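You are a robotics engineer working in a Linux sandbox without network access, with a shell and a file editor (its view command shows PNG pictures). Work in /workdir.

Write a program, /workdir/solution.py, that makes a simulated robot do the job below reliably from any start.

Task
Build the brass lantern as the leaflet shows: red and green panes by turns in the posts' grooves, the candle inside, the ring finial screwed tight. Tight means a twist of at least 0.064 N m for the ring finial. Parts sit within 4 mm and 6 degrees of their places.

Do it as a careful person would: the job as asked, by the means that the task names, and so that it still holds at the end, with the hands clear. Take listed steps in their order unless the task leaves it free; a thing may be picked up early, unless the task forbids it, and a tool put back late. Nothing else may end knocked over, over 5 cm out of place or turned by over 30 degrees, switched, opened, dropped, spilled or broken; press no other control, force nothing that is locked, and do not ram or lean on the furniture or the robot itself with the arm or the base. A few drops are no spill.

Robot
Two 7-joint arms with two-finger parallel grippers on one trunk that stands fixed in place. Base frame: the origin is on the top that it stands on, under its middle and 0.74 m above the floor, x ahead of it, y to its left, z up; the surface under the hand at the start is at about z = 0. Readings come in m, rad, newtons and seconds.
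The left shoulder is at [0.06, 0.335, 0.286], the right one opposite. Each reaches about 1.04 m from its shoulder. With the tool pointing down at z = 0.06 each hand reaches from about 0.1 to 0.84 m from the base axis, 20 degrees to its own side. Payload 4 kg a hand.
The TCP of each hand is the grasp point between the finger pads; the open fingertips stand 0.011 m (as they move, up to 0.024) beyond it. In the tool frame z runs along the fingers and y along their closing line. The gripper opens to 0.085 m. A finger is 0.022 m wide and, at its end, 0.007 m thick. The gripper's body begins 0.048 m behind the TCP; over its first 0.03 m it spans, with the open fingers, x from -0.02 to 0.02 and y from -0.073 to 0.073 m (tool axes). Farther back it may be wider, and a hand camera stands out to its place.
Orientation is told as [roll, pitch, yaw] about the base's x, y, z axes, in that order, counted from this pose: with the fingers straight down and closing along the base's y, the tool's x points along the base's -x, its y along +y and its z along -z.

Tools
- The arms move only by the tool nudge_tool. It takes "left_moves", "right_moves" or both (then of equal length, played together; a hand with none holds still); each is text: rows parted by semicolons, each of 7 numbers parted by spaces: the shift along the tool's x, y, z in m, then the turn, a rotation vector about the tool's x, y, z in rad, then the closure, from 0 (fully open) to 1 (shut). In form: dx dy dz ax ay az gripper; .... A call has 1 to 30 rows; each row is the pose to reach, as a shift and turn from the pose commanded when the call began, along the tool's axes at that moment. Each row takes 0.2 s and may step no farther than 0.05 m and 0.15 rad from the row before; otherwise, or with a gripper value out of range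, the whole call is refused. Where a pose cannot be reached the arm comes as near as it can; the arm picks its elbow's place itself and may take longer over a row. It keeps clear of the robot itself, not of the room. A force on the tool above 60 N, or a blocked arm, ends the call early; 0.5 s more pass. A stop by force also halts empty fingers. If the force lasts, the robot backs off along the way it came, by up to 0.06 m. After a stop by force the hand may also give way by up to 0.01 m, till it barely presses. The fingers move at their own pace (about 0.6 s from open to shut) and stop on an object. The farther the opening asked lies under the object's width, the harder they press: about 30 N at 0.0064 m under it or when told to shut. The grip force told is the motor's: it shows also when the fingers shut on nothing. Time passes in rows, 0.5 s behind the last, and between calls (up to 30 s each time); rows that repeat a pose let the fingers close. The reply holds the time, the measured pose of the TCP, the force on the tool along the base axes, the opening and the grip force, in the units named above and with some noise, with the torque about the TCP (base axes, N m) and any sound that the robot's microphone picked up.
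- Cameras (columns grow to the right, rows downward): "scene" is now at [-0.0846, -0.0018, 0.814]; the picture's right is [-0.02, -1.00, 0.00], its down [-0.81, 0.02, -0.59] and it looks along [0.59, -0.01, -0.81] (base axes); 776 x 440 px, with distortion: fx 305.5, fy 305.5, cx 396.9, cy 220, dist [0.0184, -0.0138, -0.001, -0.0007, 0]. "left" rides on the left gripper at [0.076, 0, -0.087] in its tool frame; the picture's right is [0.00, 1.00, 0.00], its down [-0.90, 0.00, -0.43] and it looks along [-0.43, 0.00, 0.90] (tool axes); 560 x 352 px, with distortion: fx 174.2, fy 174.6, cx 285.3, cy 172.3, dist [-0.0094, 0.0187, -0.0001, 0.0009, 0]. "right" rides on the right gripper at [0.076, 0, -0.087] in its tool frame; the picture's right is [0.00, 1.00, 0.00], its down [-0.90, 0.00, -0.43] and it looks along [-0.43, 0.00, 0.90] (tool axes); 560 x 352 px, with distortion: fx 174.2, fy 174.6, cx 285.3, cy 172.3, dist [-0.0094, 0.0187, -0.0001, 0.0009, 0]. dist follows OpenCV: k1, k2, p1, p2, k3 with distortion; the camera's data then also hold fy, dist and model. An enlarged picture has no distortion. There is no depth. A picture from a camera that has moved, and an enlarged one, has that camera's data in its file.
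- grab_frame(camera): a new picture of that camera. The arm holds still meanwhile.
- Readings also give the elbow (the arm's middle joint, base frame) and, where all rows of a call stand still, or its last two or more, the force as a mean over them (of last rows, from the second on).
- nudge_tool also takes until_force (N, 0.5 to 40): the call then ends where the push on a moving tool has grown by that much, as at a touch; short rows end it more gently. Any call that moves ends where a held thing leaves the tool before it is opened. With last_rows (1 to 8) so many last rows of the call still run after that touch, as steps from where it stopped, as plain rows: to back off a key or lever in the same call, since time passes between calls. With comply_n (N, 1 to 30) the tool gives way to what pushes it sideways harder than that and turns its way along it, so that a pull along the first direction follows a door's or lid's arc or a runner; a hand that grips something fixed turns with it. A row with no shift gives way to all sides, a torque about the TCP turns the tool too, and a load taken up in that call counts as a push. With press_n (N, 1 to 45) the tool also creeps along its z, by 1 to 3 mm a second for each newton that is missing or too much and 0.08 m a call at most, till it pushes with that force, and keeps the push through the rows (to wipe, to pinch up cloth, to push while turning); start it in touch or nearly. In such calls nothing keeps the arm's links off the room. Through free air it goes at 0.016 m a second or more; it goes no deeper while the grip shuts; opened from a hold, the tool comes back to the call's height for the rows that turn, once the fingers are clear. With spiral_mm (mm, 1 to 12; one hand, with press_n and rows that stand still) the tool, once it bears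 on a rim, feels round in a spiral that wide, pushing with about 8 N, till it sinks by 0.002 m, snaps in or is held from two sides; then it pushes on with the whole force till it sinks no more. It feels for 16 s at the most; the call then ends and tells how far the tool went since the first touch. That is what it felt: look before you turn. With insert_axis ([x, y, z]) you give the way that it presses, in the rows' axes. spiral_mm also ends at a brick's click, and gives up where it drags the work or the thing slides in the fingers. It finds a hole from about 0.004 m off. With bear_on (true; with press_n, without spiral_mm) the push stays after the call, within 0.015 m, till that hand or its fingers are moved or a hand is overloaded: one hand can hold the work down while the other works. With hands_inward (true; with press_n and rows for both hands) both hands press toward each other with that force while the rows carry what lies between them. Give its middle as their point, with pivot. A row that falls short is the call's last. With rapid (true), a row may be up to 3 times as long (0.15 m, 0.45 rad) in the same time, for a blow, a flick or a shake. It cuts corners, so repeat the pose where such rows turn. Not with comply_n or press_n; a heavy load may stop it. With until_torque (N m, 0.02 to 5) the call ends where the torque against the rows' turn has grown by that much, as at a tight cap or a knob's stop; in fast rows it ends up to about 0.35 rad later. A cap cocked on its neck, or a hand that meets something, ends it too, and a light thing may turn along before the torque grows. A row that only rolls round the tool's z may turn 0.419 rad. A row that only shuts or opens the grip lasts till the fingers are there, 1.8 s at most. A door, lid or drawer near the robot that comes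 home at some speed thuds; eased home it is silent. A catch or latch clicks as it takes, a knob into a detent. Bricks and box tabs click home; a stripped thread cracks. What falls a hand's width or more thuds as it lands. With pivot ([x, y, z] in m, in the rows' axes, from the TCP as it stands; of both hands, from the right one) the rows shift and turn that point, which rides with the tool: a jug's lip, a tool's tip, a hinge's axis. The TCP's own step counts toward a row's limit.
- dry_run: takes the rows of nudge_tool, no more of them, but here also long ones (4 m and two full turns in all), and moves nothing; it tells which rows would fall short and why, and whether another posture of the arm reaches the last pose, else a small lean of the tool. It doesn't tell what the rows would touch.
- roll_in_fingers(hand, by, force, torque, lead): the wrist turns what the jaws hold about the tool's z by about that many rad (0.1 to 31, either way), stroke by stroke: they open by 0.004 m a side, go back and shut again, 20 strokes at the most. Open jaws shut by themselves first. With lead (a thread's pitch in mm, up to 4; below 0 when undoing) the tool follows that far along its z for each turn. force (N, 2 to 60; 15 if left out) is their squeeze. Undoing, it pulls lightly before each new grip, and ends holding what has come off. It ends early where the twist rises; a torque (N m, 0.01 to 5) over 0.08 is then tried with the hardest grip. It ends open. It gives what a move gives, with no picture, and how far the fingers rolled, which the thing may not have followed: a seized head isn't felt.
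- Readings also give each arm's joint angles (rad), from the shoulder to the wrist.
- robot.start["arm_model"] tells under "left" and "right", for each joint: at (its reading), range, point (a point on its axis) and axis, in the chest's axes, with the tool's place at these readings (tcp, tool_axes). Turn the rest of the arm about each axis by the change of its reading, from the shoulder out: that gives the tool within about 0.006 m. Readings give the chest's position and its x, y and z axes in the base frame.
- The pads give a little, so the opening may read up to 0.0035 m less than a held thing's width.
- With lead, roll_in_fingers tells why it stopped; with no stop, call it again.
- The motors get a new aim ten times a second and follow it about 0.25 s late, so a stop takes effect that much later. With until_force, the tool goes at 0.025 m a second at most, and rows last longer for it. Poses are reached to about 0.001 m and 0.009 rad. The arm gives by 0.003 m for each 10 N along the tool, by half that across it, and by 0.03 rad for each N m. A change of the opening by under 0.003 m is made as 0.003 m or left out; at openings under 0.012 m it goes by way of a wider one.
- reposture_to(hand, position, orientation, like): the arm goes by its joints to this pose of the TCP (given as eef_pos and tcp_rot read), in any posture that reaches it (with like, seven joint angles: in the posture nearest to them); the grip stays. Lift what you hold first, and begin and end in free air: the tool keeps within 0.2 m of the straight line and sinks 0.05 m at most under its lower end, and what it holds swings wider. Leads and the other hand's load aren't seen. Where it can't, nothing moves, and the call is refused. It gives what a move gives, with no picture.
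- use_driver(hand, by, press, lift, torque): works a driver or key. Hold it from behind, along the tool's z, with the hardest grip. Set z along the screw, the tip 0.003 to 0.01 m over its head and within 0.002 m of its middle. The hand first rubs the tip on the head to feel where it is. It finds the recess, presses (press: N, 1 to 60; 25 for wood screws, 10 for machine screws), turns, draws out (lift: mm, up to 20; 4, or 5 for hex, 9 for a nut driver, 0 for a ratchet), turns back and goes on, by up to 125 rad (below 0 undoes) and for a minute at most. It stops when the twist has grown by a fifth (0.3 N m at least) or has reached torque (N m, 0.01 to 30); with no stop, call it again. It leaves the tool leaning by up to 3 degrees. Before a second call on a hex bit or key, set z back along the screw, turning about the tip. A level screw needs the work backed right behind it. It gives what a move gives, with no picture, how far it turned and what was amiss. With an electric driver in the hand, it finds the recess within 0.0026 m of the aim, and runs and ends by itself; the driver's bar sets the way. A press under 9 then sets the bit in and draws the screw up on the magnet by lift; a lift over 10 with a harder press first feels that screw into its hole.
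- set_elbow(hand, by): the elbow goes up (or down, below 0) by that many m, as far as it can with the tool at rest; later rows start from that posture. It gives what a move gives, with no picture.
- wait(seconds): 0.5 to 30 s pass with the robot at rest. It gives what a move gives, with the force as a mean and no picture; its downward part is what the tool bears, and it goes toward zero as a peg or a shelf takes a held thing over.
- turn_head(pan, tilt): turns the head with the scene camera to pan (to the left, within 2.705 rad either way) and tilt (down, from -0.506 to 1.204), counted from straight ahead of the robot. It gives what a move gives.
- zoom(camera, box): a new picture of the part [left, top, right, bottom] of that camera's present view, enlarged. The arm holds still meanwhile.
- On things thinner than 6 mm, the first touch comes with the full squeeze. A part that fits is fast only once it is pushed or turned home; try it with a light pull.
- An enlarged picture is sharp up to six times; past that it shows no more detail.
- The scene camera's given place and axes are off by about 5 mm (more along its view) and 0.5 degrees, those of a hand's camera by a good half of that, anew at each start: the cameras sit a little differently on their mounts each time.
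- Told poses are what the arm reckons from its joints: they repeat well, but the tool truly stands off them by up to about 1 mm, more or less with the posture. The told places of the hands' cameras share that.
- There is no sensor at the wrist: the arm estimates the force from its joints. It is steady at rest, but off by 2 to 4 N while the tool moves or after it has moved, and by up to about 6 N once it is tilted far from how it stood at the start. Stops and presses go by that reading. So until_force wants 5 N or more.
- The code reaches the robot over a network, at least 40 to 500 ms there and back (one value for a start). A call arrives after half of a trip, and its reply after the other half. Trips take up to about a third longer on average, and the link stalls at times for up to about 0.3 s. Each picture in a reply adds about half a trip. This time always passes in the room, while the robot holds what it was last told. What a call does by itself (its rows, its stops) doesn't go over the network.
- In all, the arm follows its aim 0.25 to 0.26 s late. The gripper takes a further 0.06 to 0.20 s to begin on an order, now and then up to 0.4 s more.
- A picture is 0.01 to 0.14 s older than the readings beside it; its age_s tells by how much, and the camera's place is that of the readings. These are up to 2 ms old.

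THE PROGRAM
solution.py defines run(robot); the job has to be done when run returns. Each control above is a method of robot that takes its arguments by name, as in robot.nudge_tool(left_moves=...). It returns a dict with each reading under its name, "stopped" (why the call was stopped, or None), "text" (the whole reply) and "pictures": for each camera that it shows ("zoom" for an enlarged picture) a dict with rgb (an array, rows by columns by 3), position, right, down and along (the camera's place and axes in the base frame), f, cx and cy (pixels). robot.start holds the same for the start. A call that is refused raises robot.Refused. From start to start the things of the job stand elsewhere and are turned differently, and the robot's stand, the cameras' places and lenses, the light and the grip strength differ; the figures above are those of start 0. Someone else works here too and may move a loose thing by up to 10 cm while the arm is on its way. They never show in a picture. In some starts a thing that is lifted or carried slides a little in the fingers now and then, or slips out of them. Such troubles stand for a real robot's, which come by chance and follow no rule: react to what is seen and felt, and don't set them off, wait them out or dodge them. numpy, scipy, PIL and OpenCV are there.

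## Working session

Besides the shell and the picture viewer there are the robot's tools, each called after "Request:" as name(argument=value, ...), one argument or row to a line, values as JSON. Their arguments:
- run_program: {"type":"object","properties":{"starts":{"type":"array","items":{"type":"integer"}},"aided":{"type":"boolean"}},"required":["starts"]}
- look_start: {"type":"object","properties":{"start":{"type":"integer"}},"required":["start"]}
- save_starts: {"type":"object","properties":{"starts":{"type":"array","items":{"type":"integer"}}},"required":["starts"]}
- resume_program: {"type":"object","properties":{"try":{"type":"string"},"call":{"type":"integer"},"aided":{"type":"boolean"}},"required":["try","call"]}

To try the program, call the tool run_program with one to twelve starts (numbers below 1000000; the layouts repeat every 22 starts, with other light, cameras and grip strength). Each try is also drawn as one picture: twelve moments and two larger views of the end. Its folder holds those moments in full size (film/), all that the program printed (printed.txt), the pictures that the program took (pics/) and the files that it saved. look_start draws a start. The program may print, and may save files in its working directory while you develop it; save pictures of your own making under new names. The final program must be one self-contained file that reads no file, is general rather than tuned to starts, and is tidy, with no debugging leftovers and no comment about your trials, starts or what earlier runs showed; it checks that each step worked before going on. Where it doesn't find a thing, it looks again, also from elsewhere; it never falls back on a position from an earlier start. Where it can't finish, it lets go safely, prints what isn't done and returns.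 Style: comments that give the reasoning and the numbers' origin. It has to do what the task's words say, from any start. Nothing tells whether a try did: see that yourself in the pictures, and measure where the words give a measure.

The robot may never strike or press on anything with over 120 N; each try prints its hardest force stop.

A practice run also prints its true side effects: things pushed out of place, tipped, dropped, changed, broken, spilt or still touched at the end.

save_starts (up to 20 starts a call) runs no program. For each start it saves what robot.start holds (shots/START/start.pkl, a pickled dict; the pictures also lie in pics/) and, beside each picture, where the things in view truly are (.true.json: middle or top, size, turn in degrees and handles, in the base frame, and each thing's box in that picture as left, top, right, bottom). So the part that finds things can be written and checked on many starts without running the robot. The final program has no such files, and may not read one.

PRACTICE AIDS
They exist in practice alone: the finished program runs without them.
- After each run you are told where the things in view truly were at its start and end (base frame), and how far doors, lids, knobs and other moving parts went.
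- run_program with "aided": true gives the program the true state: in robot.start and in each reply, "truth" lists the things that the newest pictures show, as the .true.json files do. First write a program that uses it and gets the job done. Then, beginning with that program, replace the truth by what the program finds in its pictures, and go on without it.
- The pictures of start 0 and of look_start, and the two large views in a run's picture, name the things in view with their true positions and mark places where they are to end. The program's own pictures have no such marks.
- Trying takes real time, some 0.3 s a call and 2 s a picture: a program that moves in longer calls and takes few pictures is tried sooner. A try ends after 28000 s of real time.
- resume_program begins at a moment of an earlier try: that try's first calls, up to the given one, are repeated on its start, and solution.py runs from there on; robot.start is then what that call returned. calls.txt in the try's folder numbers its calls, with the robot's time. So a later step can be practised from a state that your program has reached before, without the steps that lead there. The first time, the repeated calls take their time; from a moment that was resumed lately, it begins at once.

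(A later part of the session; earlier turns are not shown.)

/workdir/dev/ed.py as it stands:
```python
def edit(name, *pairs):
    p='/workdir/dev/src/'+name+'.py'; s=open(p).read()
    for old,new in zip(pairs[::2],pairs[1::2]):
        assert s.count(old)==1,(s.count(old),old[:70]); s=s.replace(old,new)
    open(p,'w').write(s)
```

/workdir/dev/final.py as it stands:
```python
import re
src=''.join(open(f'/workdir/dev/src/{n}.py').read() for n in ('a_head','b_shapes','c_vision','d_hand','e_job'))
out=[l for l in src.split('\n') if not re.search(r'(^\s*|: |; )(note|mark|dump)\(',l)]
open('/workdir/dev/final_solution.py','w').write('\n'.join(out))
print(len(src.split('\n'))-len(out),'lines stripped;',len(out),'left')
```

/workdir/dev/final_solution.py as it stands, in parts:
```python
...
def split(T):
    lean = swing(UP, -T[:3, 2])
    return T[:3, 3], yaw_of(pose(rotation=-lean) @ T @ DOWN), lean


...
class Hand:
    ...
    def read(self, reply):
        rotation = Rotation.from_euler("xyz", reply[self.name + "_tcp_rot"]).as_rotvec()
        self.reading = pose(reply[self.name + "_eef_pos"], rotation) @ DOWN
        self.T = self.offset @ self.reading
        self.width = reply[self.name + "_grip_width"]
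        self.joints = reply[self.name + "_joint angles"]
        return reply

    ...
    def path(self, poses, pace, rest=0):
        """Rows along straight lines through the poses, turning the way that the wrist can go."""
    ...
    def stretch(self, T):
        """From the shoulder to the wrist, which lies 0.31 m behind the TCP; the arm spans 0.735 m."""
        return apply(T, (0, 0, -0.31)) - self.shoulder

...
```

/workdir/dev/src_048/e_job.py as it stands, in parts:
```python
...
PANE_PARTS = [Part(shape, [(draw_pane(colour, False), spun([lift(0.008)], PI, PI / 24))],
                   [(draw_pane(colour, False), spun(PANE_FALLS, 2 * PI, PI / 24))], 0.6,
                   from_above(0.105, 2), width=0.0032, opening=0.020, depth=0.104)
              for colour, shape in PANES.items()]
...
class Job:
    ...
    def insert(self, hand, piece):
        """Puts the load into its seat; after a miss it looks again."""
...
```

```bash
cd /workdir && grep -n "bearers" dev/src/*.py | head -20 && grep -n "def inspect" -A48 dev/src/e_job.py
```

```text
dev/src/e_job.py:163:    def __init__(self, part, seat, bearers=()):
dev/src/e_job.py:164:        self.part, self.shape, self.seat, self.bearers = part, part.shape, seat, bearers
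dev/src/e_job.py:959:        shifts = [apply(bearer.T, bearer.shape.top) - apply(bearer.seat, bearer.shape.top) for bearer in piece.bearers]
dev/src/e_job.py:966:        marks = [apply(self.base[hand] @ bearer.T, bearer.shape.corners) for bearer in piece.bearers]
dev/src/e_job.py:973:            for bearer in piece.bearers:
dev/src/e_job.py:975:        if not piece.bearers and (self.see(hand, view) or 0) < GOOD:
dev/src/e_job.py:1216:                sure += piece.bearers
dev/src/t_drop.py:51:        chosen = j.pieces[8:11]; chosen = chosen + [b for p in chosen for b in p.bearers]
1200:    def inspect(self):
1201-        """After a mishap: is the base where it was, is all still in its seat, has the part fallen into its own?"""
1202-        hand = self.busy
1203-        pieces = [piece for piece in self.pieces if piece.done or piece is self.astray
1204-                  and norm((self.lost_at[piece.part] - (self.base[hand] @ piece.seat)[:3, 3])[:2]) < 0.04]
1205-        if hand.skyline > 0.14:
1206-            pieces = [piece for piece in pieces if piece.seat[2, 3] > 0.1]  # the crown hides and holds the rest
1207-        hand.travel(hand.drawn_in(tool(self.base[hand][:3, 3] + (-0.06, 0, hand.skyline + 0.1), PI)), OPEN)
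1208-        view = hand.look(apply(self.base[hand], np.vstack([BASE.corners, BASE.corners + hand.skyline * UP])))
1209-        if (self.see(hand, view) or 0) < GOOD and hand.skyline < 0.14:
1210-            with suppress(Trouble):  # the walls may merely hide it
1211-                self.follow_base()
1212-        sure = [piece for piece in pieces if piece.done and (self.see(hand, view, piece) or 0) > 0.55]
1213-        for piece in pieces[::-1]:
1214-            piece.done = piece in sure or self.is_seated(hand, piece)
1215-            if piece.done:  # what bears it must be there too, and may be hidden by it
1216-                sure += piece.bearers
1217-
1218-    def recover(self, trouble):
1219-        """Lets go, looks over the work if it may have suffered, and sorts out a rack that may be in disorder."""
1220-        if isinstance(trouble, OutOfReach):
1221-            trouble.hand.unwind()
1222-        if isinstance(trouble, self.robot.Refused):  # the call may have been broken off midway
1223-            for hand in self.hands:
1224-                hand.read(self.robot.wait(seconds=0.5))
1225-        self.let_go()
1226-        if self.shaken and len(self.base) == 2:
1227-            self.inspect()
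1228-        piece, self.astray, self.shaken = self.astray, None, False
1229-        if piece and piece.part.racked and not piece.done:
1230-            self.look_for(piece.part)
1231-
1232-    def persist(self, step, *arguments, tries=12):
1233-        """Runs a step until it works; each try begins by recovering from the last trouble."""
1234-        for self.attempt in range(tries):
1235-            try:
1236-                if self.trouble:
1237-                    self.recover(self.trouble)
1238-                self.trouble = None
1239-                return step(*arguments)
1240-            except (Trouble, self.robot.Refused) as trouble:
1241-                print(f"Trouble: {trouble}.")
1242-                note("TROUBLE", trouble)
1243-                self.trouble = trouble
1244-                self.shaken |= isinstance(trouble, (Mishap, self.robot.Refused))
1245-                if isinstance(trouble, Slip):
1246-                    self.lost_at[trouble.part] = trouble.place
1247-        raise Trouble("the same step keeps failing")
1248-
```

```bash
cd /workdir && grep -n "def slide_home" -A60 dev/src/e_job.py; grep -n "PANE_PARTS" dev/src/*.py | head
```

```text
1017:    def slide_home(self, hand, piece, seat):
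1018-        """Slides a pane down its grooves; tells whether it got home, and if not, keeps hold of it.
1019-
1020-        It may bind in the last 8 mm, and fingers on its edges stop on the posts; then they let go and
1021-        push on its top. If it stays high, it is wedged beside the grooves and is taken by its faces.
1022-        """
1023-        part, load = piece.part, hand.load
1024-        goal = seat @ inv(load.held)
1025-        hand.feel(lift(-0.008) @ goal)
1026-        short = hand.T[2, 3] - goal[2, 3]
1027-        note("put", part.name, ((hand.T - goal)[:3, 3] * 1000).round(1))
1028-        if not load.makeshift and not 0.003 < short < 0.008:
1029-            return short <= 0.003
1030-        hand.go(lift(0.004) @ hand.T)
1031-        hand.grip(gape(hand.width))
1032-        self.lost_at[part] = seat[:3, 3]
1033-        home = tool(apply(seat, part.shape.top) + finger_reach(0) * UP, split(hand.T)[1])
1034-        hand.go(raised(hand.T, lift(0.075) @ home), lift(0.075) @ home)
1035-        hand.grip(0)
1036-        hand.feel(lift(-0.002) @ home)
1037-        short = hand.T[2, 3] - home[2, 3]
1038-        note("pushed home", round(short * 1000, 1))
1039-        if short <= 0.003:
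1040-            return True
1041-        T = lift(short) @ seat
1042-        T = self.measure(hand, part, T, self.grasp_yaw(hand, piece, T), [])
1043-        self.take(hand, part, T, self.choose_grasp(hand, piece, T))
1044-        hand.load.source = self.home.get(part, load.source)
1045-        return False
1046-
1047-    @staticmethod
1048-    def sink(hand, seat, attempt):
1049-        """Lowers any other part into its seat by feel, and after a miss also feels round; tells whether it is in."""
1050-        part, goal = hand.load.part, seat @ inv(hand.load.held)
1051-        # Halfway in, a part falls the rest of the way; the finial goes only as far as its thread.
1052-        home = part.depth - 0.003 if part is FINIAL_PART else min(part.depth / 2, 0.008)
1053-        hand.go(lift(hand.T[2, 3] - goal[2, 3]) @ goal, lift(part.depth + 0.008) @ goal)
1054-        hand.feel(lift(part.depth + 0.004) @ goal, lift(-0.008) @ goal)
1055-        if hand.T[2, 3] - goal[2, 3] > home:  # it may only have grazed, and feeling round in the seat drags the base
1056-            note("put zero", part.name, ((hand.T - goal)[:3, 3] * 1000).round(1))
1057-            hand.feel(lift(-0.008) @ goal)
1058-        short = hand.T[2, 3] - goal[2, 3]
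1059-        # Well above the rim it has met something else, which feeling round would only shove about.
1060-        if home < short < part.depth + (0.005 if attempt else -0.001):
1061-            note("put first", part.name, ((hand.T - goal)[:3, 3] * 1000).round(1))
1062-            hand.feel_round()
1063-            hand.feel(lift(goal[2, 3] - 0.008 - hand.T[2, 3]) @ hand.T)
1064-        note("put", part.name, ((hand.T - goal)[:3, 3] * 1000).round(1))
1065-        return hand.T[2, 3] - goal[2, 3] < home
1066-
1067-    def insert(self, hand, piece):
1068-        """Puts the load into its seat; after a miss it looks again."""
1069-        for attempt in range(5):
1070-            view = self.hover(hand, piece)
1071-            seat = alike(piece.shape, self.seat_for(hand, piece), view.tool @ hand.load.held)
1072-            piece.T = inv(self.base[hand]) @ seat
1073-            if piece.part not in PANE_PARTS:
1074-                if self.sink(hand, seat, attempt):
1075-                    return
1076-            elif self.feed_pane(hand, view, seat, attempt) and self.slide_home(hand, piece, seat):
1077-                return
dev/src/e_job.py:120:PANE_PARTS = [Part(shape, [(draw_pane(colour, False), spun([lift(0.008)], PI, PI / 24))],
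dev/src/e_job.py:175:    panes = [Piece(PANE_PARTS[k % 2], turn((k + 0.5) * SIXTH) @ between, [posts[k], posts[(k + 1) % 6]])
dev/src/e_job.py:356:                self.sort_out(x, y, PANE_PARTS if part in PANE_PARTS else [part])
dev/src/e_job.py:449:            leans = grid((0.22, 0) if part in PANE_PARTS else 0.14, 0.027, T[:3, :2].T)
dev/src/e_job.py:542:                view.blockers += [(kind.shape, U) for kind in (part, *PANE_PARTS) for _, U in self.loose[kind]]
dev/src/e_job.py:686:                    extra = 0.01 * angle + 10 * (heights[-1] - height) + 40 * abs(aside) + 2 * (part in PANE_PARTS)
dev/src/e_job.py:711:        if part in PANE_PARTS and not lies(fallen):
dev/src/e_job.py:822:        above = above @ pose((0, -0.016 * (piece.part in PANE_PARTS), 0))
dev/src/e_job.py:910:        aside = self.free_end(hand, part, T, grasp) if part in PANE_PARTS and self.attempt else 0
dev/src/e_job.py:932:        edge_on = load.part in PANE_PARTS and abs((inv(slid[1]) @ view.T)[1, 3]) < 0.008
```

```bash
cd /workdir && python3 - <<'EOF'
import sys
sys.path.insert(0,'/workdir/dev')
from ed import edit
edit('e_job', """            if piece.done:  # what bears it must be there too, and may be hidden by it
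""", """            if piece.done and piece.part not in PANE_PARTS:  # its bearers must be there too, and it may hide them
""", "It may bind in the last 8 mm,", "It may bind in the last 12 mm,", "not 0.003 < short < 0.008:", "not 0.003 < short < 0.012:")
EOF
sed -n 160,185p dev/src/e_job.py; python3 dev/final.py; cp dev/final_solution.py solution.py; python3 -m py_compile solution.py; wc solution.py; awk 'length>120{print FILENAME": "FNR": "length}' solution.py; python3 -m pyflakes solution.py 2>&1 | head; grep -n -i "note(\|mark(\|dump(\|pickle\|open(\|truth\|trial\|start [0-9]" solution.py
```

```text
class Piece:
    """A place in the lantern: the part for it, its seat on the base, and the pieces that form the seat."""

    def __init__(self, part, seat, bearers=()):
        self.part, self.shape, self.seat, self.bearers = part, part.shape, seat, bearers
        self.T = seat  # where it was last seen, on the base
        self.done = False


def leaflet():
    """The pieces in the leaflet's order. The sockets lie 62 mm from the base's middle."""
    cup = Piece(CUP_PART, lift(0.012))
    candle = Piece(CANDLE_PART, lift(0.018), [cup])
    posts = [Piece(POST_PART, turn(k * SIXTH) @ pose((0.062, 0, 0.013))) for k in range(6)]
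    between = pose((0.062 * np.cos(PI / 6), 0, 0.026)) @ turn(PI / 2)
    panes = [Piece(PANE_PARTS[k % 2], turn((k + 0.5) * SIXTH) @ between, [posts[k], posts[(k + 1) % 6]])
             for k in range(6)]
    crown = Piece(CROWN_PART, lift(0.120), posts)
    roof = Piece(ROOF_PART, lift(0.134), [crown])
    return [cup, candle, *posts, *panes, crown, roof, Piece(FINIAL_PART, lift(0.208), [roof])]


# --------------------------------------------------------------------------------------- job

class Job:
    def __init__(self, robot):
35 lines stripped; 2205 left
  2204  15042 113882 solution.py
solution.py: 2174: 121
python3.13: No module named pyflakes
```

```bash
cd /workdir && sed -n 2170,2176p solution.py; grep -n "reach a\|for attempt" /dev/null
```

```text
        # The far seats come first, while the left hand still has posts within its reach; and a pane
        # that has to be handed over to the right hand, which is done last, then finds a near one.
        base = self.base[self.right]
        for kind in (slice(2, 8), slice(8, 14, 2), slice(9, 14, 2)):
            self.pieces[kind] = sorted(self.pieces[kind], key=lambda piece: -norm(self.right.stretch(base @ piece.seat)))
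        with suppress(Trouble):  # there will be more room for it at the end
            self.persist(self.secure_finial, tries=4)
```

```bash
cd /workdir && python3 - <<'EOF'
import sys
sys.path.insert(0,'/workdir/dev')
from ed import edit
edit('e_job', """            self.pieces[kind] = sorted(self.pieces[kind], key=lambda piece: -norm(self.right.stretch(base @ piece.seat)))
""", """            self.pieces[kind] = sorted(self.pieces[kind], key=lambda p: -norm(self.right.stretch(base @ p.seat)))
""")
EOF
python3 dev/final.py; cp dev/final_solution.py solution.py; python3 -m py_compile solution.py; awk 'length>120{print FILENAME": "FNR": "length}' solution.py; rm -rf dev/src_049; cp -r dev/src dev/src_049; cp solution.py dev/solution_049.py
python3 - <<'EOF'
import ast,re
src=open('/workdir/solution.py').read()
t=ast.parse(src)
# unused functions / names
names=[n.name for n in ast.walk(t) if isinstance(n,(ast.FunctionDef,ast.ClassDef))]
for n in set(names):
    if len(re.findall(r'\b'+re.escape(n)+r'\b',src))<2: print('unused def',n)
for n in t.body:
    if isinstance(n,ast.Assign):
        for x in ast.walk(n.targets[0]):
            if isinstance(x,ast.Name) and len(re.findall(r'\b'+x.id+r'\b',src))<2: print('unused const',x.id)
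for f in ast.walk(t):
    if isinstance(f,ast.FunctionDef):
        st={x.id for x in ast.walk(f) if isinstance(x,ast.Name) and isinstance(x.ctx,ast.Store)}
        ld={x.id for x in ast.walk(f) if isinstance(x,ast.Name) and isinstance(x.ctx,ast.Load)}
        for v in st-ld:
            if v!='_': print('unused local',f.name,v)
        for a in f.args.args:
            if a.arg not in ld and a.arg not in('self','_'): print('unused arg',f.name,a.arg)
import builtins
alln={x.id for x in ast.walk(t) if isinstance(x,ast.Name) and isinstance(x.ctx,ast.Store)}|set(names)|set(dir(builtins))|{a.arg for x in ast.walk(t) if isinstance(x,ast.arguments) for a in x.args+x.kwonlyargs+[y for y in (x.vararg,x.kwarg) if y]}|{(a.asname or a.name).split('.')[0] for x in ast.walk(t) if isinstance(x,(ast.Import,ast.ImportFrom)) for a in x.names}|{x.name for x in ast.walk(t) if isinstance(x,ast.ExceptHandler) and x.name}
print({x.id for x in ast.walk(t) if isinstance(x,ast.Name)}-alln)
EOF
```

```text
35 lines stripped; 2205 left
set()
```

Request:
run_program(
  starts=[20,21,180,181,182,183,184,185,186,187,188,189],
  aided=false,
)

```text
start 20: the program ran to its end; ended at 852 s after 360 calls; force stops 0; side effects: none; picture: runs/049_start20/film.png
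truly, at the start (base frame, m): lantern base middle [0.497, -0.027, 0.013], turned -107.0 degrees; grooved post middle [0.458, -0.323, 0.067], turned 0.0 degrees; grooved post middle [0.458, -0.27, 0.067], turned 0.0 degrees; grooved post middle [0.458, -0.217, 0.067], turned 0.0 degrees; grooved post middle [0.514, -0.324, 0.067], turned 0.0 degrees; grooved post middle [0.514, -0.271, 0.067], turned 0.0 degrees; grooved post middle [0.514, -0.218, 0.067], turned 0.0 degrees; red pane middle [0.61, 0.172, 0.058], turned 81.0 degrees; green pane middle [0.541, 0.183, 0.058], turned 81.0 degrees; red pane middle [0.576, 0.177, 0.058], turned 81.0 degrees; green pane middle [0.472, 0.193, 0.058], turned 81.0 degrees; red pane middle [0.437, 0.199, 0.058], turned 81.0 degrees; green pane middle [0.506, 0.188, 0.058], turned 81.0 degrees; candle cup middle [0.69, -0.408, 0.014], turned -165.0 degrees; lantern candle middle [0.684, -0.338, 0.01], turned -88.0 degrees; lantern crown middle [0.52, 0.316, 0.022], turned -2.0 degrees
truly, at the end (base frame, m): lantern base middle [0.497, -0.027, 0.013], turned -107.0 degrees; grooved post middle [0.555, -0.015, 0.071], turned 12.0 degrees; grooved post middle [0.515, 0.03, 0.071], turned 72.0 degrees; grooved post middle [0.537, -0.071, 0.071], turned -48.0 degrees; grooved post middle [0.456, 0.017, 0.071], turned 132.0 degrees; grooved post middle [0.479, -0.085, 0.071], turned -108.0 degrees; grooved post middle [0.438, -0.04, 0.071], turned -168.0 degrees; red pane middle [0.446, -0.012, 0.076], turned 72.0 degrees; green pane middle [0.457, -0.063, 0.076], turned 133.0 degrees; red pane middle [0.508, -0.08, 0.076], turned 13.0 degrees; green pane middle [0.548, -0.043, 0.076], turned 72.0 degrees; red pane middle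 [0.536, 0.009, 0.076], turned 132.0 degrees; green pane middle [0.485, 0.024, 0.076], turned -167.0 degrees; candle cup middle [0.497, -0.028, 0.026], turned -153.0 degrees; lantern candle middle [0.496, -0.027, 0.049], turned 145.0 degrees; lantern crown middle [0.497, -0.027, 0.134], turned -49.0 degrees
The lantern is built, and its finial is tight.

start 21: the program ran to its end; ended at 965 s after 350 calls; force stops 0; side effects: none; picture: runs/049_start21/film.png
truly, at the start (base frame, m): lantern base middle [0.509, 0.031, 0.013], turned -160.0 degrees; grooved post middle [0.451, -0.26, 0.067], turned 0.0 degrees; grooved post middle [0.451, -0.207, 0.067], turned 0.0 degrees; grooved post middle [0.45, -0.154, 0.067], turned 0.0 degrees; grooved post middle [0.507, -0.26, 0.067], turned 0.0 degrees; grooved post middle [0.507, -0.207, 0.067], turned 0.0 degrees; grooved post middle [0.506, -0.154, 0.067], turned 0.0 degrees; red pane middle [0.607, 0.218, 0.058], turned 79.0 degrees; green pane middle [0.538, 0.232, 0.058], turned 79.0 degrees; red pane middle [0.572, 0.225, 0.058], turned 79.0 degrees; green pane middle [0.469, 0.245, 0.058], turned 79.0 degrees; red pane middle [0.435, 0.252, 0.058], turned 79.0 degrees; green pane middle [0.504, 0.238, 0.058], turned 79.0 degrees; candle cup middle [0.598, -0.402, 0.018], turned -119.0 degrees; lantern candle middle [0.63, -0.265, 0.039], turned 65.0 degrees; lantern crown middle [0.525, 0.381, 0.022], turned -8.0 degrees
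truly, at the end (base frame, m): lantern base middle [0.509, 0.031, 0.013], turned -161.0 degrees; grooved post middle [0.566, 0.051, 0.071], turned 19.0 degrees; grooved post middle [0.453, 0.011, 0.071], turned -161.0 degrees; grooved post middle [0.52, 0.09, 0.071], turned 79.0 degrees; grooved post middle [0.555, -0.008, 0.071], turned -41.0 degrees; grooved post middle [0.464, 0.07, 0.071], turned 139.0 degrees; grooved post middle [0.498, -0.028, 0.071], turned -101.0 degrees; red pane middle [0.457, 0.04, 0.076], turned 79.0 degrees; green pane middle [0.474, -0.009, 0.076], turned 139.0 degrees; red pane middle [0.527, -0.019, 0.076], turned 19.0 degrees; green pane middle [0.562, 0.021, 0.076], turned 79.0 degrees; red pane middle [0.544, 0.072, 0.076], turned 139.0 degrees; green pane middle [0.491, 0.081, 0.076], turned 20.0 degrees; lantern candle middle [0.511, 0.031, 0.049], turned 84.0 degrees; lantern crown middle [0.509, 0.031, 0.134], turned -42.0 degrees; lantern dome middle [0.509, 0.031, 0.175], turned 80.0 degrees
Trouble: the post slipped out of the fingers.
Trouble: the roof is not where it was seen.
The lantern is built, and its finial is tight.

start 180: the program ran to its end; ended at 922 s after 361 calls; force stops 0; side effects: none; picture: runs/049_start180/film.png
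truly, at the start (base frame, m): lantern base middle [0.502, 0.061, 0.013], turned -71.0 degrees; grooved post middle [0.451, -0.21, 0.067], turned 0.0 degrees; grooved post middle [0.45, -0.157, 0.067], turned 0.0 degrees; grooved post middle [0.45, -0.104, 0.067], turned 0.0 degrees; grooved post middle [0.507, -0.21, 0.067], turned 0.0 degrees; grooved post middle [0.506, -0.157, 0.067], turned 0.0 degrees; grooved post middle [0.506, -0.104, 0.067], turned 0.0 degrees; red pane middle [0.617, 0.24, 0.058], turned 90.0 degrees; green pane middle [0.547, 0.24, 0.058], turned 90.0 degrees; red pane middle [0.582, 0.24, 0.058], turned 90.0 degrees; green pane middle [0.477, 0.24, 0.058], turned 90.0 degrees; red pane middle [0.442, 0.24, 0.058], turned 90.0 degrees; green pane middle [0.512, 0.24, 0.058], turned 90.0 degrees; candle cup middle [0.679, -0.307, 0.014], turned 76.0 degrees; lantern candle middle [0.604, -0.221, 0.039], turned 37.0 degrees; lantern crown middle [0.57, 0.423, 0.022], turned 41.0 degrees
truly, at the end (base frame, m): lantern base middle [0.502, 0.061, 0.013], turned -71.0 degrees; grooved post middle [0.541, 0.106, 0.071], turned 48.0 degrees; grooved post middle [0.561, 0.05, 0.071], turned -11.0 degrees; grooved post middle [0.482, 0.118, 0.071], turned 108.0 degrees; grooved post middle [0.521, 0.004, 0.071], turned -72.0 degrees; grooved post middle [0.443, 0.072, 0.071], turned 170.0 degrees; grooved post middle [0.463, 0.016, 0.071], turned -131.0 degrees; red pane middle [0.452, 0.043, 0.076], turned 109.0 degrees; green pane middle [0.461, 0.096, 0.076], turned 49.0 degrees; red pane middle [0.543, 0.026, 0.076], turned 49.0 degrees; green pane middle [0.492, 0.009, 0.076], turned -11.0 degrees; red pane middle [0.511, 0.113,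 0.076], turned 168.0 degrees; green pane middle [0.552, 0.079, 0.076], turned 109.0 degrees; candle cup middle [0.503, 0.062, 0.026], turned 96.0 degrees; lantern candle middle [0.503, 0.062, 0.049], turned 57.0 degrees; lantern crown middle [0.502, 0.061, 0.134], turned 48.0 degrees
Trouble: the green pane slipped out of the fingers.
The lantern is built, and its finial is tight.

start 181: the program ran to its end; ended at 986 s after 394 calls; force stops 0; side effects: none; picture: runs/049_start181/film.png
truly, at the start (base frame, m): lantern base middle [0.525, -0.027, 0.013], turned 30.0 degrees; grooved post middle [0.451, -0.31, 0.067], turned 0.0 degrees; grooved post middle [0.451, -0.257, 0.067], turned 0.0 degrees; grooved post middle [0.451, -0.204, 0.067], turned 0.0 degrees; grooved post middle [0.507, -0.31, 0.067], turned 0.0 degrees; grooved post middle [0.507, -0.257, 0.067], turned 0.0 degrees; grooved post middle [0.507, -0.204, 0.067], turned 0.0 degrees; red pane middle [0.613, 0.136, 0.058], turned 86.0 degrees; green pane middle [0.543, 0.141, 0.058], turned 86.0 degrees; red pane middle [0.578, 0.139, 0.058], turned 86.0 degrees; green pane middle [0.473, 0.145, 0.058], turned 86.0 degrees; red pane middle [0.438, 0.147, 0.058], turned 86.0 degrees; green pane middle [0.508, 0.143, 0.058], turned 86.0 degrees; candle cup middle [0.651, -0.378, 0.019], turned -81.0 degrees; lantern candle middle [0.68, -0.299, 0.01], turned 90.0 degrees; lantern crown middle [0.45, 0.325, 0.02], turned -172.0 degrees
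truly, at the end (base frame, m): lantern base middle [0.455, -0.014, 0.013], turned 32.0 degrees; grooved post middle [0.505, 0.018, 0.071], turned 32.0 degrees; grooved post middle [0.452, 0.046, 0.071], turned 92.0 degrees; grooved post middle [0.507, -0.042, 0.071], turned -28.0 degrees; grooved post middle [0.402, 0.014, 0.071], turned 152.0 degrees; grooved post middle [0.457, -0.074, 0.071], turned -88.0 degrees; grooved post middle [0.404, -0.046, 0.071], turned -148.0 degrees; red pane middle [0.401, -0.016, 0.076], turned 92.0 degrees; green pane middle [0.429, -0.061, 0.076], turned 152.0 degrees; red pane middle [0.482, -0.059, 0.076], turned 32.0 degrees; green pane middle [0.508, -0.011, 0.076], turned 92.0 degrees; red pane middle [0.479, 0.033, 0.076], turned 152.0 degrees; green pane middle [0.426, 0.031, 0.076], turned 32.0 degrees; candle cup middle [0.455, -0.014, 0.026], turned -82.0 degrees; lantern candle middle [0.455, -0.013, 0.049], turned -71.0 degrees; lantern crown middle [0.454, -0.014, 0.134], turned 150.0 degrees
Trouble: the base is not where it was seen.
Trouble: the crown slipped out of the fingers.
The lantern is built, and its finial is tight.

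start 182: the program ran to its end; ended at 1072 s after 374 calls; force stops 0; side effects: none; picture: runs/049_start182/film.png
truly, at the start (base frame, m): lantern base middle [0.576, 0.072, 0.013], turned -168.0 degrees; grooved post middle [0.451, -0.21, 0.067], turned 0.0 degrees; grooved post middle [0.45, -0.157, 0.067], turned 0.0 degrees; grooved post middle [0.45, -0.104, 0.067], turned 0.0 degrees; grooved post middle [0.507, -0.21, 0.067], turned 0.0 degrees; grooved post middle [0.506, -0.157, 0.067], turned 0.0 degrees; grooved post middle [0.506, -0.104, 0.067], turned 0.0 degrees; red pane middle [0.613, 0.236, 0.058], turned 88.0 degrees; green pane middle [0.543, 0.239, 0.058], turned 88.0 degrees; red pane middle [0.578, 0.238, 0.058], turned 88.0 degrees; green pane middle [0.473, 0.241, 0.058], turned 88.0 degrees; red pane middle [0.438, 0.242, 0.058], turned 88.0 degrees; green pane middle [0.508, 0.24, 0.058], turned 88.0 degrees; candle cup middle [0.633, -0.28, 0.022], turned -152.0 degrees; lantern candle middle [0.572, -0.202, 0.039], turned -143.0 degrees; lantern crown middle [0.627, 0.391, 0.022], turned -140.0 degrees
truly, at the end (base frame, m): lantern base middle [0.576, 0.072, 0.013], turned -168.0 degrees; grooved post middle [0.616, 0.027, 0.071], turned -49.0 degrees; grooved post middle [0.518, 0.059, 0.071], turned -167.0 degrees; grooved post middle [0.634, 0.085, 0.071], turned 12.0 degrees; grooved post middle [0.536, 0.116, 0.071], turned 131.0 degrees; grooved post middle [0.558, 0.015, 0.071], turned -108.0 degrees; grooved post middle [0.594, 0.129, 0.071], turned 72.0 degrees; red pane middle [0.525, 0.088, 0.076], turned 73.0 degrees; green pane middle [0.537, 0.036, 0.076], turned 132.0 degrees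; red pane middle [0.587, 0.02, 0.076], turned -168.0 degrees; green pane middle [0.627, 0.055, 0.076], turned 73.0 degrees; red pane middle [0.615, 0.108, 0.076], turned 132.0 degrees; green pane middle [0.564, 0.124, 0.076], turned -168.0 degrees; candle cup middle [0.575, 0.072, 0.026], turned -123.0 degrees; lantern candle middle [0.575, 0.072, 0.049], turned -130.0 degrees; lantern crown middle [0.576, 0.072, 0.134], turned -170.0 degrees
Trouble: the finial is not where it was seen.
Trouble: the post slipped out of the fingers.
The lantern is built, and its finial is tight.

start 183: the program ran to its end; ended at 887 s after 375 calls; force stops 0; side effects: none; picture: runs/049_start183/film.png
truly, at the start (base frame, m): lantern base middle [0.48, 0.0, 0.013], turned -142.0 degrees; grooved post middle [0.45, -0.26, 0.067], turned 0.0 degrees; grooved post middle [0.45, -0.207, 0.067], turned 0.0 degrees; grooved post middle [0.45, -0.154, 0.067], turned 0.0 degrees; grooved post middle [0.506, -0.26, 0.067], turned 0.0 degrees; grooved post middle [0.506, -0.207, 0.067], turned 0.0 degrees; grooved post middle [0.506, -0.154, 0.067], turned 0.0 degrees; red pane middle [0.618, 0.19, 0.058], turned 90.0 degrees; green pane middle [0.548, 0.19, 0.058], turned 90.0 degrees; red pane middle [0.583, 0.19, 0.058], turned 90.0 degrees; green pane middle [0.478, 0.19, 0.058], turned 90.0 degrees; red pane middle [0.443, 0.19, 0.058], turned 90.0 degrees; green pane middle [0.513, 0.19, 0.058], turned 90.0 degrees; candle cup middle [0.506, -0.424, 0.014], turned 150.0 degrees; lantern candle middle [0.652, -0.289, 0.031], turned 1.0 degrees; lantern crown middle [0.603, 0.32, 0.022], turned -97.0 degrees
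truly, at the end (base frame, m): lantern base middle [0.48, 0.0, 0.013], turned -142.0 degrees; grooved post middle [0.472, 0.06, 0.071], turned 97.0 degrees; grooved post middle [0.536, -0.022, 0.071], turned -23.0 degrees; grooved post middle [0.425, 0.023, 0.071], turned 157.0 degrees; grooved post middle [0.489, -0.059, 0.072], turned -83.0 degrees; grooved post middle [0.433, -0.036, 0.071], turned -143.0 degrees; red pane middle [0.428, -0.007, 0.076], turned 97.0 degrees; green pane middle [0.461, -0.049, 0.076], turned 158.0 degrees; red pane middle [0.514, -0.041, 0.076], turned 38.0 degrees; green pane middle [0.533, 0.008, 0.076], turned 97.0 degrees; red pane middle [0.5, 0.05, 0.076], turned 157.0 degrees; green pane middle [0.447, 0.042, 0.076], turned 37.0 degrees; lantern candle middle [0.48, 0.0, 0.049], turned 9.0 degrees; lantern crown middle [0.48, 0.0, 0.134], turned -83.0 degrees; lantern dome middle [0.48, 0.0, 0.175], turned 99.0 degrees; ring finial middle [0.48, 0.0, 0.236], turned 41.0 degrees
Trouble: the finial is not where it was seen.
The lantern is built, and its finial is tight.

start 184: the program ran to its end; ended at 980 s after 374 calls; force stops 0; side effects: none; picture: runs/049_start184/film.png
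truly, at the start (base frame, m): lantern base middle [0.572, 0.063, 0.013], turned 117.0 degrees; grooved post middle [0.451, -0.21, 0.067], turned 0.0 degrees; grooved post middle [0.45, -0.157, 0.067], turned 0.0 degrees; grooved post middle [0.45, -0.104, 0.067], turned 0.0 degrees; grooved post middle [0.507, -0.21, 0.067], turned 0.0 degrees; grooved post middle [0.506, -0.157, 0.067], turned 0.0 degrees; grooved post middle [0.506, -0.104, 0.067], turned 0.0 degrees; red pane middle [0.62, 0.244, 0.058], turned 89.0 degrees; green pane middle [0.55, 0.245, 0.058], turned 89.0 degrees; red pane middle [0.585, 0.244, 0.058], turned 89.0 degrees; green pane middle [0.48, 0.246, 0.058], turned 89.0 degrees; red pane middle [0.445, 0.246, 0.058], turned 89.0 degrees; green pane middle [0.515, 0.245, 0.058], turned 89.0 degrees; candle cup middle [0.687, -0.357, 0.014], turned 28.0 degrees; lantern candle middle [0.595, -0.23, 0.039], turned 90.0 degrees; lantern crown middle [0.585, 0.426, 0.022], turned 151.0 degrees
truly, at the end (base frame, m): lantern base middle [0.572, 0.063, 0.013], turned 117.0 degrees; grooved post middle [0.546, 0.116, 0.071], turned 116.0 degrees; grooved post middle [0.632, 0.059, 0.071], turned -4.0 degrees; grooved post middle [0.605, 0.112, 0.071], turned 55.0 degrees; grooved post middle [0.599, 0.009, 0.071], turned -64.0 degrees; grooved post middle [0.512, 0.066, 0.071], turned 176.0 degrees; grooved post middle [0.539, 0.013, 0.071], turned -123.0 degrees; red pane middle [0.617, 0.033, 0.076], turned 56.0 degrees; green pane middle [0.57, 0.009, 0.076], turned -4.0 degrees; red pane middle [0.524, 0.039, 0.076], turned 116.0 degrees; green pane middle [0.62, 0.086, 0.076], turned 116.0 degrees; red pane middle [0.575, 0.116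, 0.076], turned 175.0 degrees; green pane middle [0.528, 0.092, 0.076], turned 56.0 degrees; candle cup middle [0.573, 0.063, 0.026], turned 55.0 degrees; lantern candle middle [0.574, 0.064, 0.049], turned 116.0 degrees; lantern crown middle [0.572, 0.062, 0.134], turned 115.0 degrees
Trouble: the green pane slipped out of the fingers.
The lantern is built, and its finial is tight.

start 185: the program ran to its end; ended at 946 s after 352 calls; force stops 0; side effects: none; picture: runs/049_start185/film.png
truly, at the start (base frame, m): lantern base middle [0.424, -0.001, 0.013], turned 31.0 degrees; grooved post middle [0.401, -0.26, 0.067], turned 0.0 degrees; grooved post middle [0.401, -0.207, 0.067], turned 0.0 degrees; grooved post middle [0.4, -0.154, 0.067], turned 0.0 degrees; grooved post middle [0.457, -0.26, 0.067], turned 0.0 degrees; grooved post middle [0.457, -0.207, 0.067], turned 0.0 degrees; grooved post middle [0.456, -0.154, 0.067], turned 0.0 degrees; red pane middle [0.567, 0.237, 0.058], turned 91.0 degrees; green pane middle [0.497, 0.236, 0.058], turned 91.0 degrees; red pane middle [0.532, 0.237, 0.058], turned 91.0 degrees; green pane middle [0.427, 0.235, 0.058], turned 91.0 degrees; red pane middle [0.392, 0.235, 0.058], turned 91.0 degrees; green pane middle [0.462, 0.236, 0.058], turned 91.0 degrees; candle cup middle [0.533, -0.423, 0.014], turned -172.0 degrees; lantern candle middle [0.52, -0.237, 0.039], turned -168.0 degrees; lantern crown middle [0.547, 0.401, 0.022], turned -72.0 degrees
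truly, at the end (base frame, m): lantern base middle [0.424, -0.001, 0.013], turned 31.0 degrees; grooved post middle [0.475, 0.03, 0.071], turned 30.0 degrees; grooved post middle [0.425, -0.06, 0.071], turned -90.0 degrees; grooved post middle [0.372, -0.031, 0.071], turned -150.0 degrees; grooved post middle [0.423, 0.059, 0.071], turned 91.0 degrees; grooved post middle [0.476, -0.03, 0.071], turned -29.0 degrees; grooved post middle [0.371, 0.029, 0.071], turned 150.0 degrees; red pane middle [0.37, -0.002, 0.076], turned -90.0 degrees; green pane middle [0.398, -0.047, 0.076], turned 151.0 degrees; red pane middle [0.451, -0.046, 0.076], turned 31.0 degrees; green pane middle [0.477, 0.0, 0.076], turned 90.0 degrees; red pane middle [0.449, 0.046, 0.076], turned 151.0 degrees; green pane middle [0.396, 0.045, 0.076], turned 30.0 degrees; candle cup middle [0.424, 0.0, 0.026], turned -142.0 degrees; lantern candle middle [0.425, 0.0, 0.049], turned -138.0 degrees; lantern crown middle [0.424, -0.001, 0.134], turned -91.0 degrees
The lantern is built, and its finial is tight.

start 186: the program ran to its end; ended at 1156 s after 417 calls; force stops 0; side effects: none; picture: runs/049_start186/film.png
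truly, at the start (base frame, m): lantern base middle [0.505, 0.116, 0.013], turned -103.0 degrees; grooved post middle [0.45, -0.16, 0.067], turned 0.0 degrees; grooved post middle [0.45, -0.107, 0.067], turned 0.0 degrees; grooved post middle [0.45, -0.054, 0.067], turned 0.0 degrees; grooved post middle [0.506, -0.16, 0.067], turned 0.0 degrees; grooved post middle [0.506, -0.107, 0.067], turned 0.0 degrees; grooved post middle [0.506, -0.054, 0.067], turned 0.0 degrees; red pane middle [0.609, 0.295, 0.058], turned 92.0 degrees; green pane middle [0.539, 0.292, 0.058], turned 92.0 degrees; red pane middle [0.574, 0.294, 0.058], turned 92.0 degrees; green pane middle [0.469, 0.289, 0.058], turned 92.0 degrees; red pane middle [0.434, 0.288, 0.058], turned 92.0 degrees; green pane middle [0.504, 0.291, 0.058], turned 92.0 degrees; candle cup middle [0.67, -0.269, 0.014], turned 26.0 degrees; lantern candle middle [0.564, -0.209, 0.039], turned 19.0 degrees; lantern crown middle [0.638, 0.403, 0.021], turned -1.0 degrees
truly, at the end (base frame, m): lantern base middle [0.505, 0.116, 0.013], turned -103.0 degrees; grooved post middle [0.519, 0.174, 0.071], turned 76.0 degrees; grooved post middle [0.563, 0.133, 0.071], turned 15.0 degrees; grooved post middle [0.492, 0.058, 0.071], turned -104.0 degrees; grooved post middle [0.549, 0.075, 0.071], turned -44.0 degrees; grooved post middle [0.462, 0.157, 0.071], turned 136.0 degrees; grooved post middle [0.448, 0.099, 0.071], turned -164.0 degrees; red pane middle [0.454, 0.128, 0.076], turned 76.0 degrees; green pane middle [0.469, 0.077, 0.076], turned 137.0 degrees; red pane middle [0.521, 0.065, 0.076], turned -164.0 degrees; green pane middle [0.557, 0.103, 0.076], turned 76.0 degrees; red pane middle [0.542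, 0.154, 0.076], turned 136.0 degrees; green pane middle [0.49, 0.167, 0.076], turned -163.0 degrees; candle cup middle [0.506, 0.116, 0.026], turned 42.0 degrees; lantern candle middle [0.506, 0.116, 0.049], turned 29.0 degrees; lantern crown middle [0.506, 0.116, 0.134], turned 75.0 degrees
Trouble: the finial is not where it was seen.
Trouble: the finial is not where it was seen.
Trouble: the finial is not where it was seen.
Trouble: the crown slipped out of the fingers.
The lantern is built, and its finial is tight.

start 187: the program ran to its end; ended at 798 s after 326 calls; force stops 0; side effects: none; picture: runs/049_start187/film.png
truly, at the start (base frame, m): lantern base middle [0.478, 0.016, 0.013], turned 124.0 degrees; grooved post middle [0.4, -0.26, 0.067], turned 0.0 degrees; grooved post middle [0.4, -0.207, 0.067], turned 0.0 degrees; grooved post middle [0.4, -0.154, 0.067], turned 0.0 degrees; grooved post middle [0.456, -0.26, 0.067], turned 0.0 degrees; grooved post middle [0.456, -0.207, 0.067], turned 0.0 degrees; grooved post middle [0.456, -0.154, 0.067], turned 0.0 degrees; red pane middle [0.569, 0.209, 0.058], turned 88.0 degrees; green pane middle [0.499, 0.211, 0.058], turned 88.0 degrees; red pane middle [0.534, 0.21, 0.058], turned 88.0 degrees; green pane middle [0.429, 0.214, 0.058], turned 88.0 degrees; red pane middle [0.394, 0.215, 0.058], turned 88.0 degrees; green pane middle [0.464, 0.212, 0.058], turned 88.0 degrees; candle cup middle [0.427, -0.426, 0.014], turned -40.0 degrees; lantern candle middle [0.518, -0.265, 0.039], turned 148.0 degrees; lantern crown middle [0.529, 0.398, 0.022], turned -53.0 degrees
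truly, at the end (base frame, m): lantern base middle [0.478, 0.016, 0.013], turned 124.0 degrees; grooved post middle [0.504, 0.07, 0.071], turned 63.0 degrees; grooved post middle [0.537, 0.021, 0.071], turned 3.0 degrees; grooved post middle [0.452, -0.037, 0.071], turned -117.0 degrees; grooved post middle [0.444, 0.066, 0.071], turned 124.0 degrees; grooved post middle [0.511, -0.033, 0.071], turned -56.0 degrees; grooved post middle [0.418, 0.012, 0.071], turned -176.0 degrees; red pane middle [0.481, -0.036, 0.076], turned -176.0 degrees; green pane middle [0.434, -0.014, 0.076], turned 124.0 degrees; red pane middle [0.43, 0.039, 0.076], turned 64.0 degrees; green pane middle [0.474, 0.07, 0.076], turned -176.0 degrees; red pane middle [0.522, 0.046, 0.076], turned 123.0 degrees; green pane middle [0.526, -0.006, 0.076], turned 64.0 degrees; candle cup middle [0.478, 0.016, 0.026], turned -36.0 degrees; lantern candle middle [0.478, 0.015, 0.049], turned 152.0 degrees; lantern crown middle [0.478, 0.017, 0.134], turned -58.0 degrees
The lantern is built, and its finial is tight.

start 188: the program ran to its end; ended at 848 s after 353 calls; force stops 0; side effects: none; picture: runs/049_start188/film.png
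truly, at the start (base frame, m): lantern base middle [0.483, 0.014, 0.013], turned -137.0 degrees; grooved post middle [0.4, -0.26, 0.067], turned 0.0 degrees; grooved post middle [0.4, -0.207, 0.067], turned 0.0 degrees; grooved post middle [0.4, -0.154, 0.067], turned 0.0 degrees; grooved post middle [0.456, -0.26, 0.067], turned 0.0 degrees; grooved post middle [0.456, -0.207, 0.067], turned 0.0 degrees; grooved post middle [0.456, -0.154, 0.067], turned 0.0 degrees; red pane middle [0.564, 0.191, 0.058], turned 91.0 degrees; green pane middle [0.494, 0.189, 0.058], turned 91.0 degrees; red pane middle [0.529, 0.19, 0.058], turned 91.0 degrees; green pane middle [0.424, 0.187, 0.058], turned 91.0 degrees; red pane middle [0.389, 0.186, 0.058], turned 91.0 degrees; green pane middle [0.459, 0.188, 0.058], turned 91.0 degrees; candle cup middle [0.574, -0.425, 0.014], turned -177.0 degrees; lantern candle middle [0.545, -0.28, 0.039], turned 90.0 degrees; lantern crown middle [0.469, 0.402, 0.022], turned -91.0 degrees
truly, at the end (base frame, m): lantern base middle [0.483, 0.014, 0.013], turned -137.0 degrees; grooved post middle [0.527, 0.055, 0.071], turned 42.0 degrees; grooved post middle [0.426, 0.032, 0.071], turned 162.0 degrees; grooved post middle [0.439, -0.026, 0.071], turned -138.0 degrees; grooved post middle [0.54, -0.004, 0.071], turned -18.0 degrees; grooved post middle [0.47, 0.073, 0.071], turned 102.0 degrees; grooved post middle [0.496, -0.044, 0.071], turned -78.0 degrees; red pane middle [0.431, 0.003, 0.076], turned -77.0 degrees; green pane middle [0.467, -0.037, 0.076], turned 162.0 degrees; red pane middle [0.519, -0.025, 0.076], turned 43.0 degrees; green pane middle [0.535, 0.027, 0.076], turned 102.0 degrees; red pane middle [0.499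, 0.065, 0.076], turned 162.0 degrees; green pane middle [0.447, 0.053, 0.076], turned 43.0 degrees; candle cup middle [0.483, 0.015, 0.026], turned -134.0 degrees; lantern candle middle [0.482, 0.015, 0.049], turned 103.0 degrees; lantern crown middle [0.483, 0.014, 0.134], turned -79.0 degrees
The lantern is built, and its finial is tight.

start 189: the program ran to its end; ended at 991 s after 345 calls; force stops 0; side effects: none; picture: runs/049_start189/film.png
truly, at the start (base frame, m): lantern base middle [0.566, 0.012, 0.013], turned 147.0 degrees; grooved post middle [0.449, -0.274, 0.067], turned 0.0 degrees; grooved post middle [0.449, -0.221, 0.067], turned 0.0 degrees; grooved post middle [0.449, -0.168, 0.067], turned 0.0 degrees; grooved post middle [0.505, -0.274, 0.067], turned 0.0 degrees; grooved post middle [0.505, -0.221, 0.067], turned 0.0 degrees; grooved post middle [0.505, -0.168, 0.067], turned 0.0 degrees; red pane middle [0.62, 0.226, 0.058], turned 87.0 degrees; green pane middle [0.55, 0.229, 0.058], turned 87.0 degrees; red pane middle [0.585, 0.227, 0.058], turned 87.0 degrees; green pane middle [0.48, 0.233, 0.058], turned 87.0 degrees; red pane middle [0.445, 0.235, 0.058], turned 87.0 degrees; green pane middle [0.515, 0.231, 0.058], turned 87.0 degrees; candle cup middle [0.549, -0.389, 0.022], turned -139.0 degrees; lantern candle middle [0.564, -0.289, 0.039], turned -31.0 degrees; lantern crown middle [0.495, 0.359, 0.022], turned -21.0 degrees
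truly, at the end (base frame, m): lantern base middle [0.566, 0.012, 0.013], turned 147.0 degrees; grooved post middle [0.619, 0.039, 0.071], turned 27.0 degrees; grooved post middle [0.569, 0.072, 0.071], turned 87.0 degrees; grooved post middle [0.616, -0.021, 0.071], turned -34.0 degrees; grooved post middle [0.516, 0.045, 0.071], turned 146.0 degrees; grooved post middle [0.562, -0.048, 0.071], turned -94.0 degrees; grooved post middle [0.512, -0.015, 0.071], turned -153.0 degrees; red pane middle [0.59, -0.036, 0.076], turned 26.0 degrees; green pane middle [0.537, -0.033, 0.076], turned 147.0 degrees; red pane middle [0.513, 0.015, 0.076], turned 86.0 degrees; green pane middle [0.619, 0.008, 0.076], turned 87.0 degrees; red pane middle [0.595, 0.056, 0.076], turned 147.0 degrees; green pane middle [0.542, 0.059, 0.076], turned 26.0 degrees; candle cup middle [0.566, 0.012, 0.026], turned -112.0 degrees; lantern candle middle [0.566, 0.012, 0.049], turned -4.0 degrees; lantern crown middle [0.566, 0.012, 0.134], turned -35.0 degrees
The lantern is built, and its finial is tight.
```

```bash
cd /workdir && cat dev/ends.py && ls runs/049_start183 runs/049_start183/film | head -40 && python3 dev/ends.py 049
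```

```text
# ends.py PREFIX → view/a.png: the lantern at the end of each try, from the film's large views
import sys,glob,cv2,numpy as np
ims=[]
for d in sorted(glob.glob(f'/workdir/runs/{sys.argv[1]}_start*')):
    im=cv2.imread(d+'/film.png'); im=im[620:980,0:640].copy(); cv2.putText(im,d.split('start')[1],(5,28),0,0.9,(0,255,255),2); ims.append(cv2.resize(im,None,fx=0.75,fy=0.75,interpolation=cv2.INTER_AREA))
while len(ims)%3: ims.append(ims[0]*0)
cv2.imwrite('/workdir/view/a.png',np.vstack([np.hstack(ims[i:i+3]) for i in range(0,len(ims),3)]))
runs/049_start183:
calls.txt
film
film.png
pics
printed.txt
solution.py

runs/049_start183/film:
00_0s.png
01_34s.png
02_63s.png
03_113s.png
04_145s.png
05_196s.png
06_248s.png
07_309s.png
08_383s.png
09_531s.png
10_661s.png
11_887s.png
```

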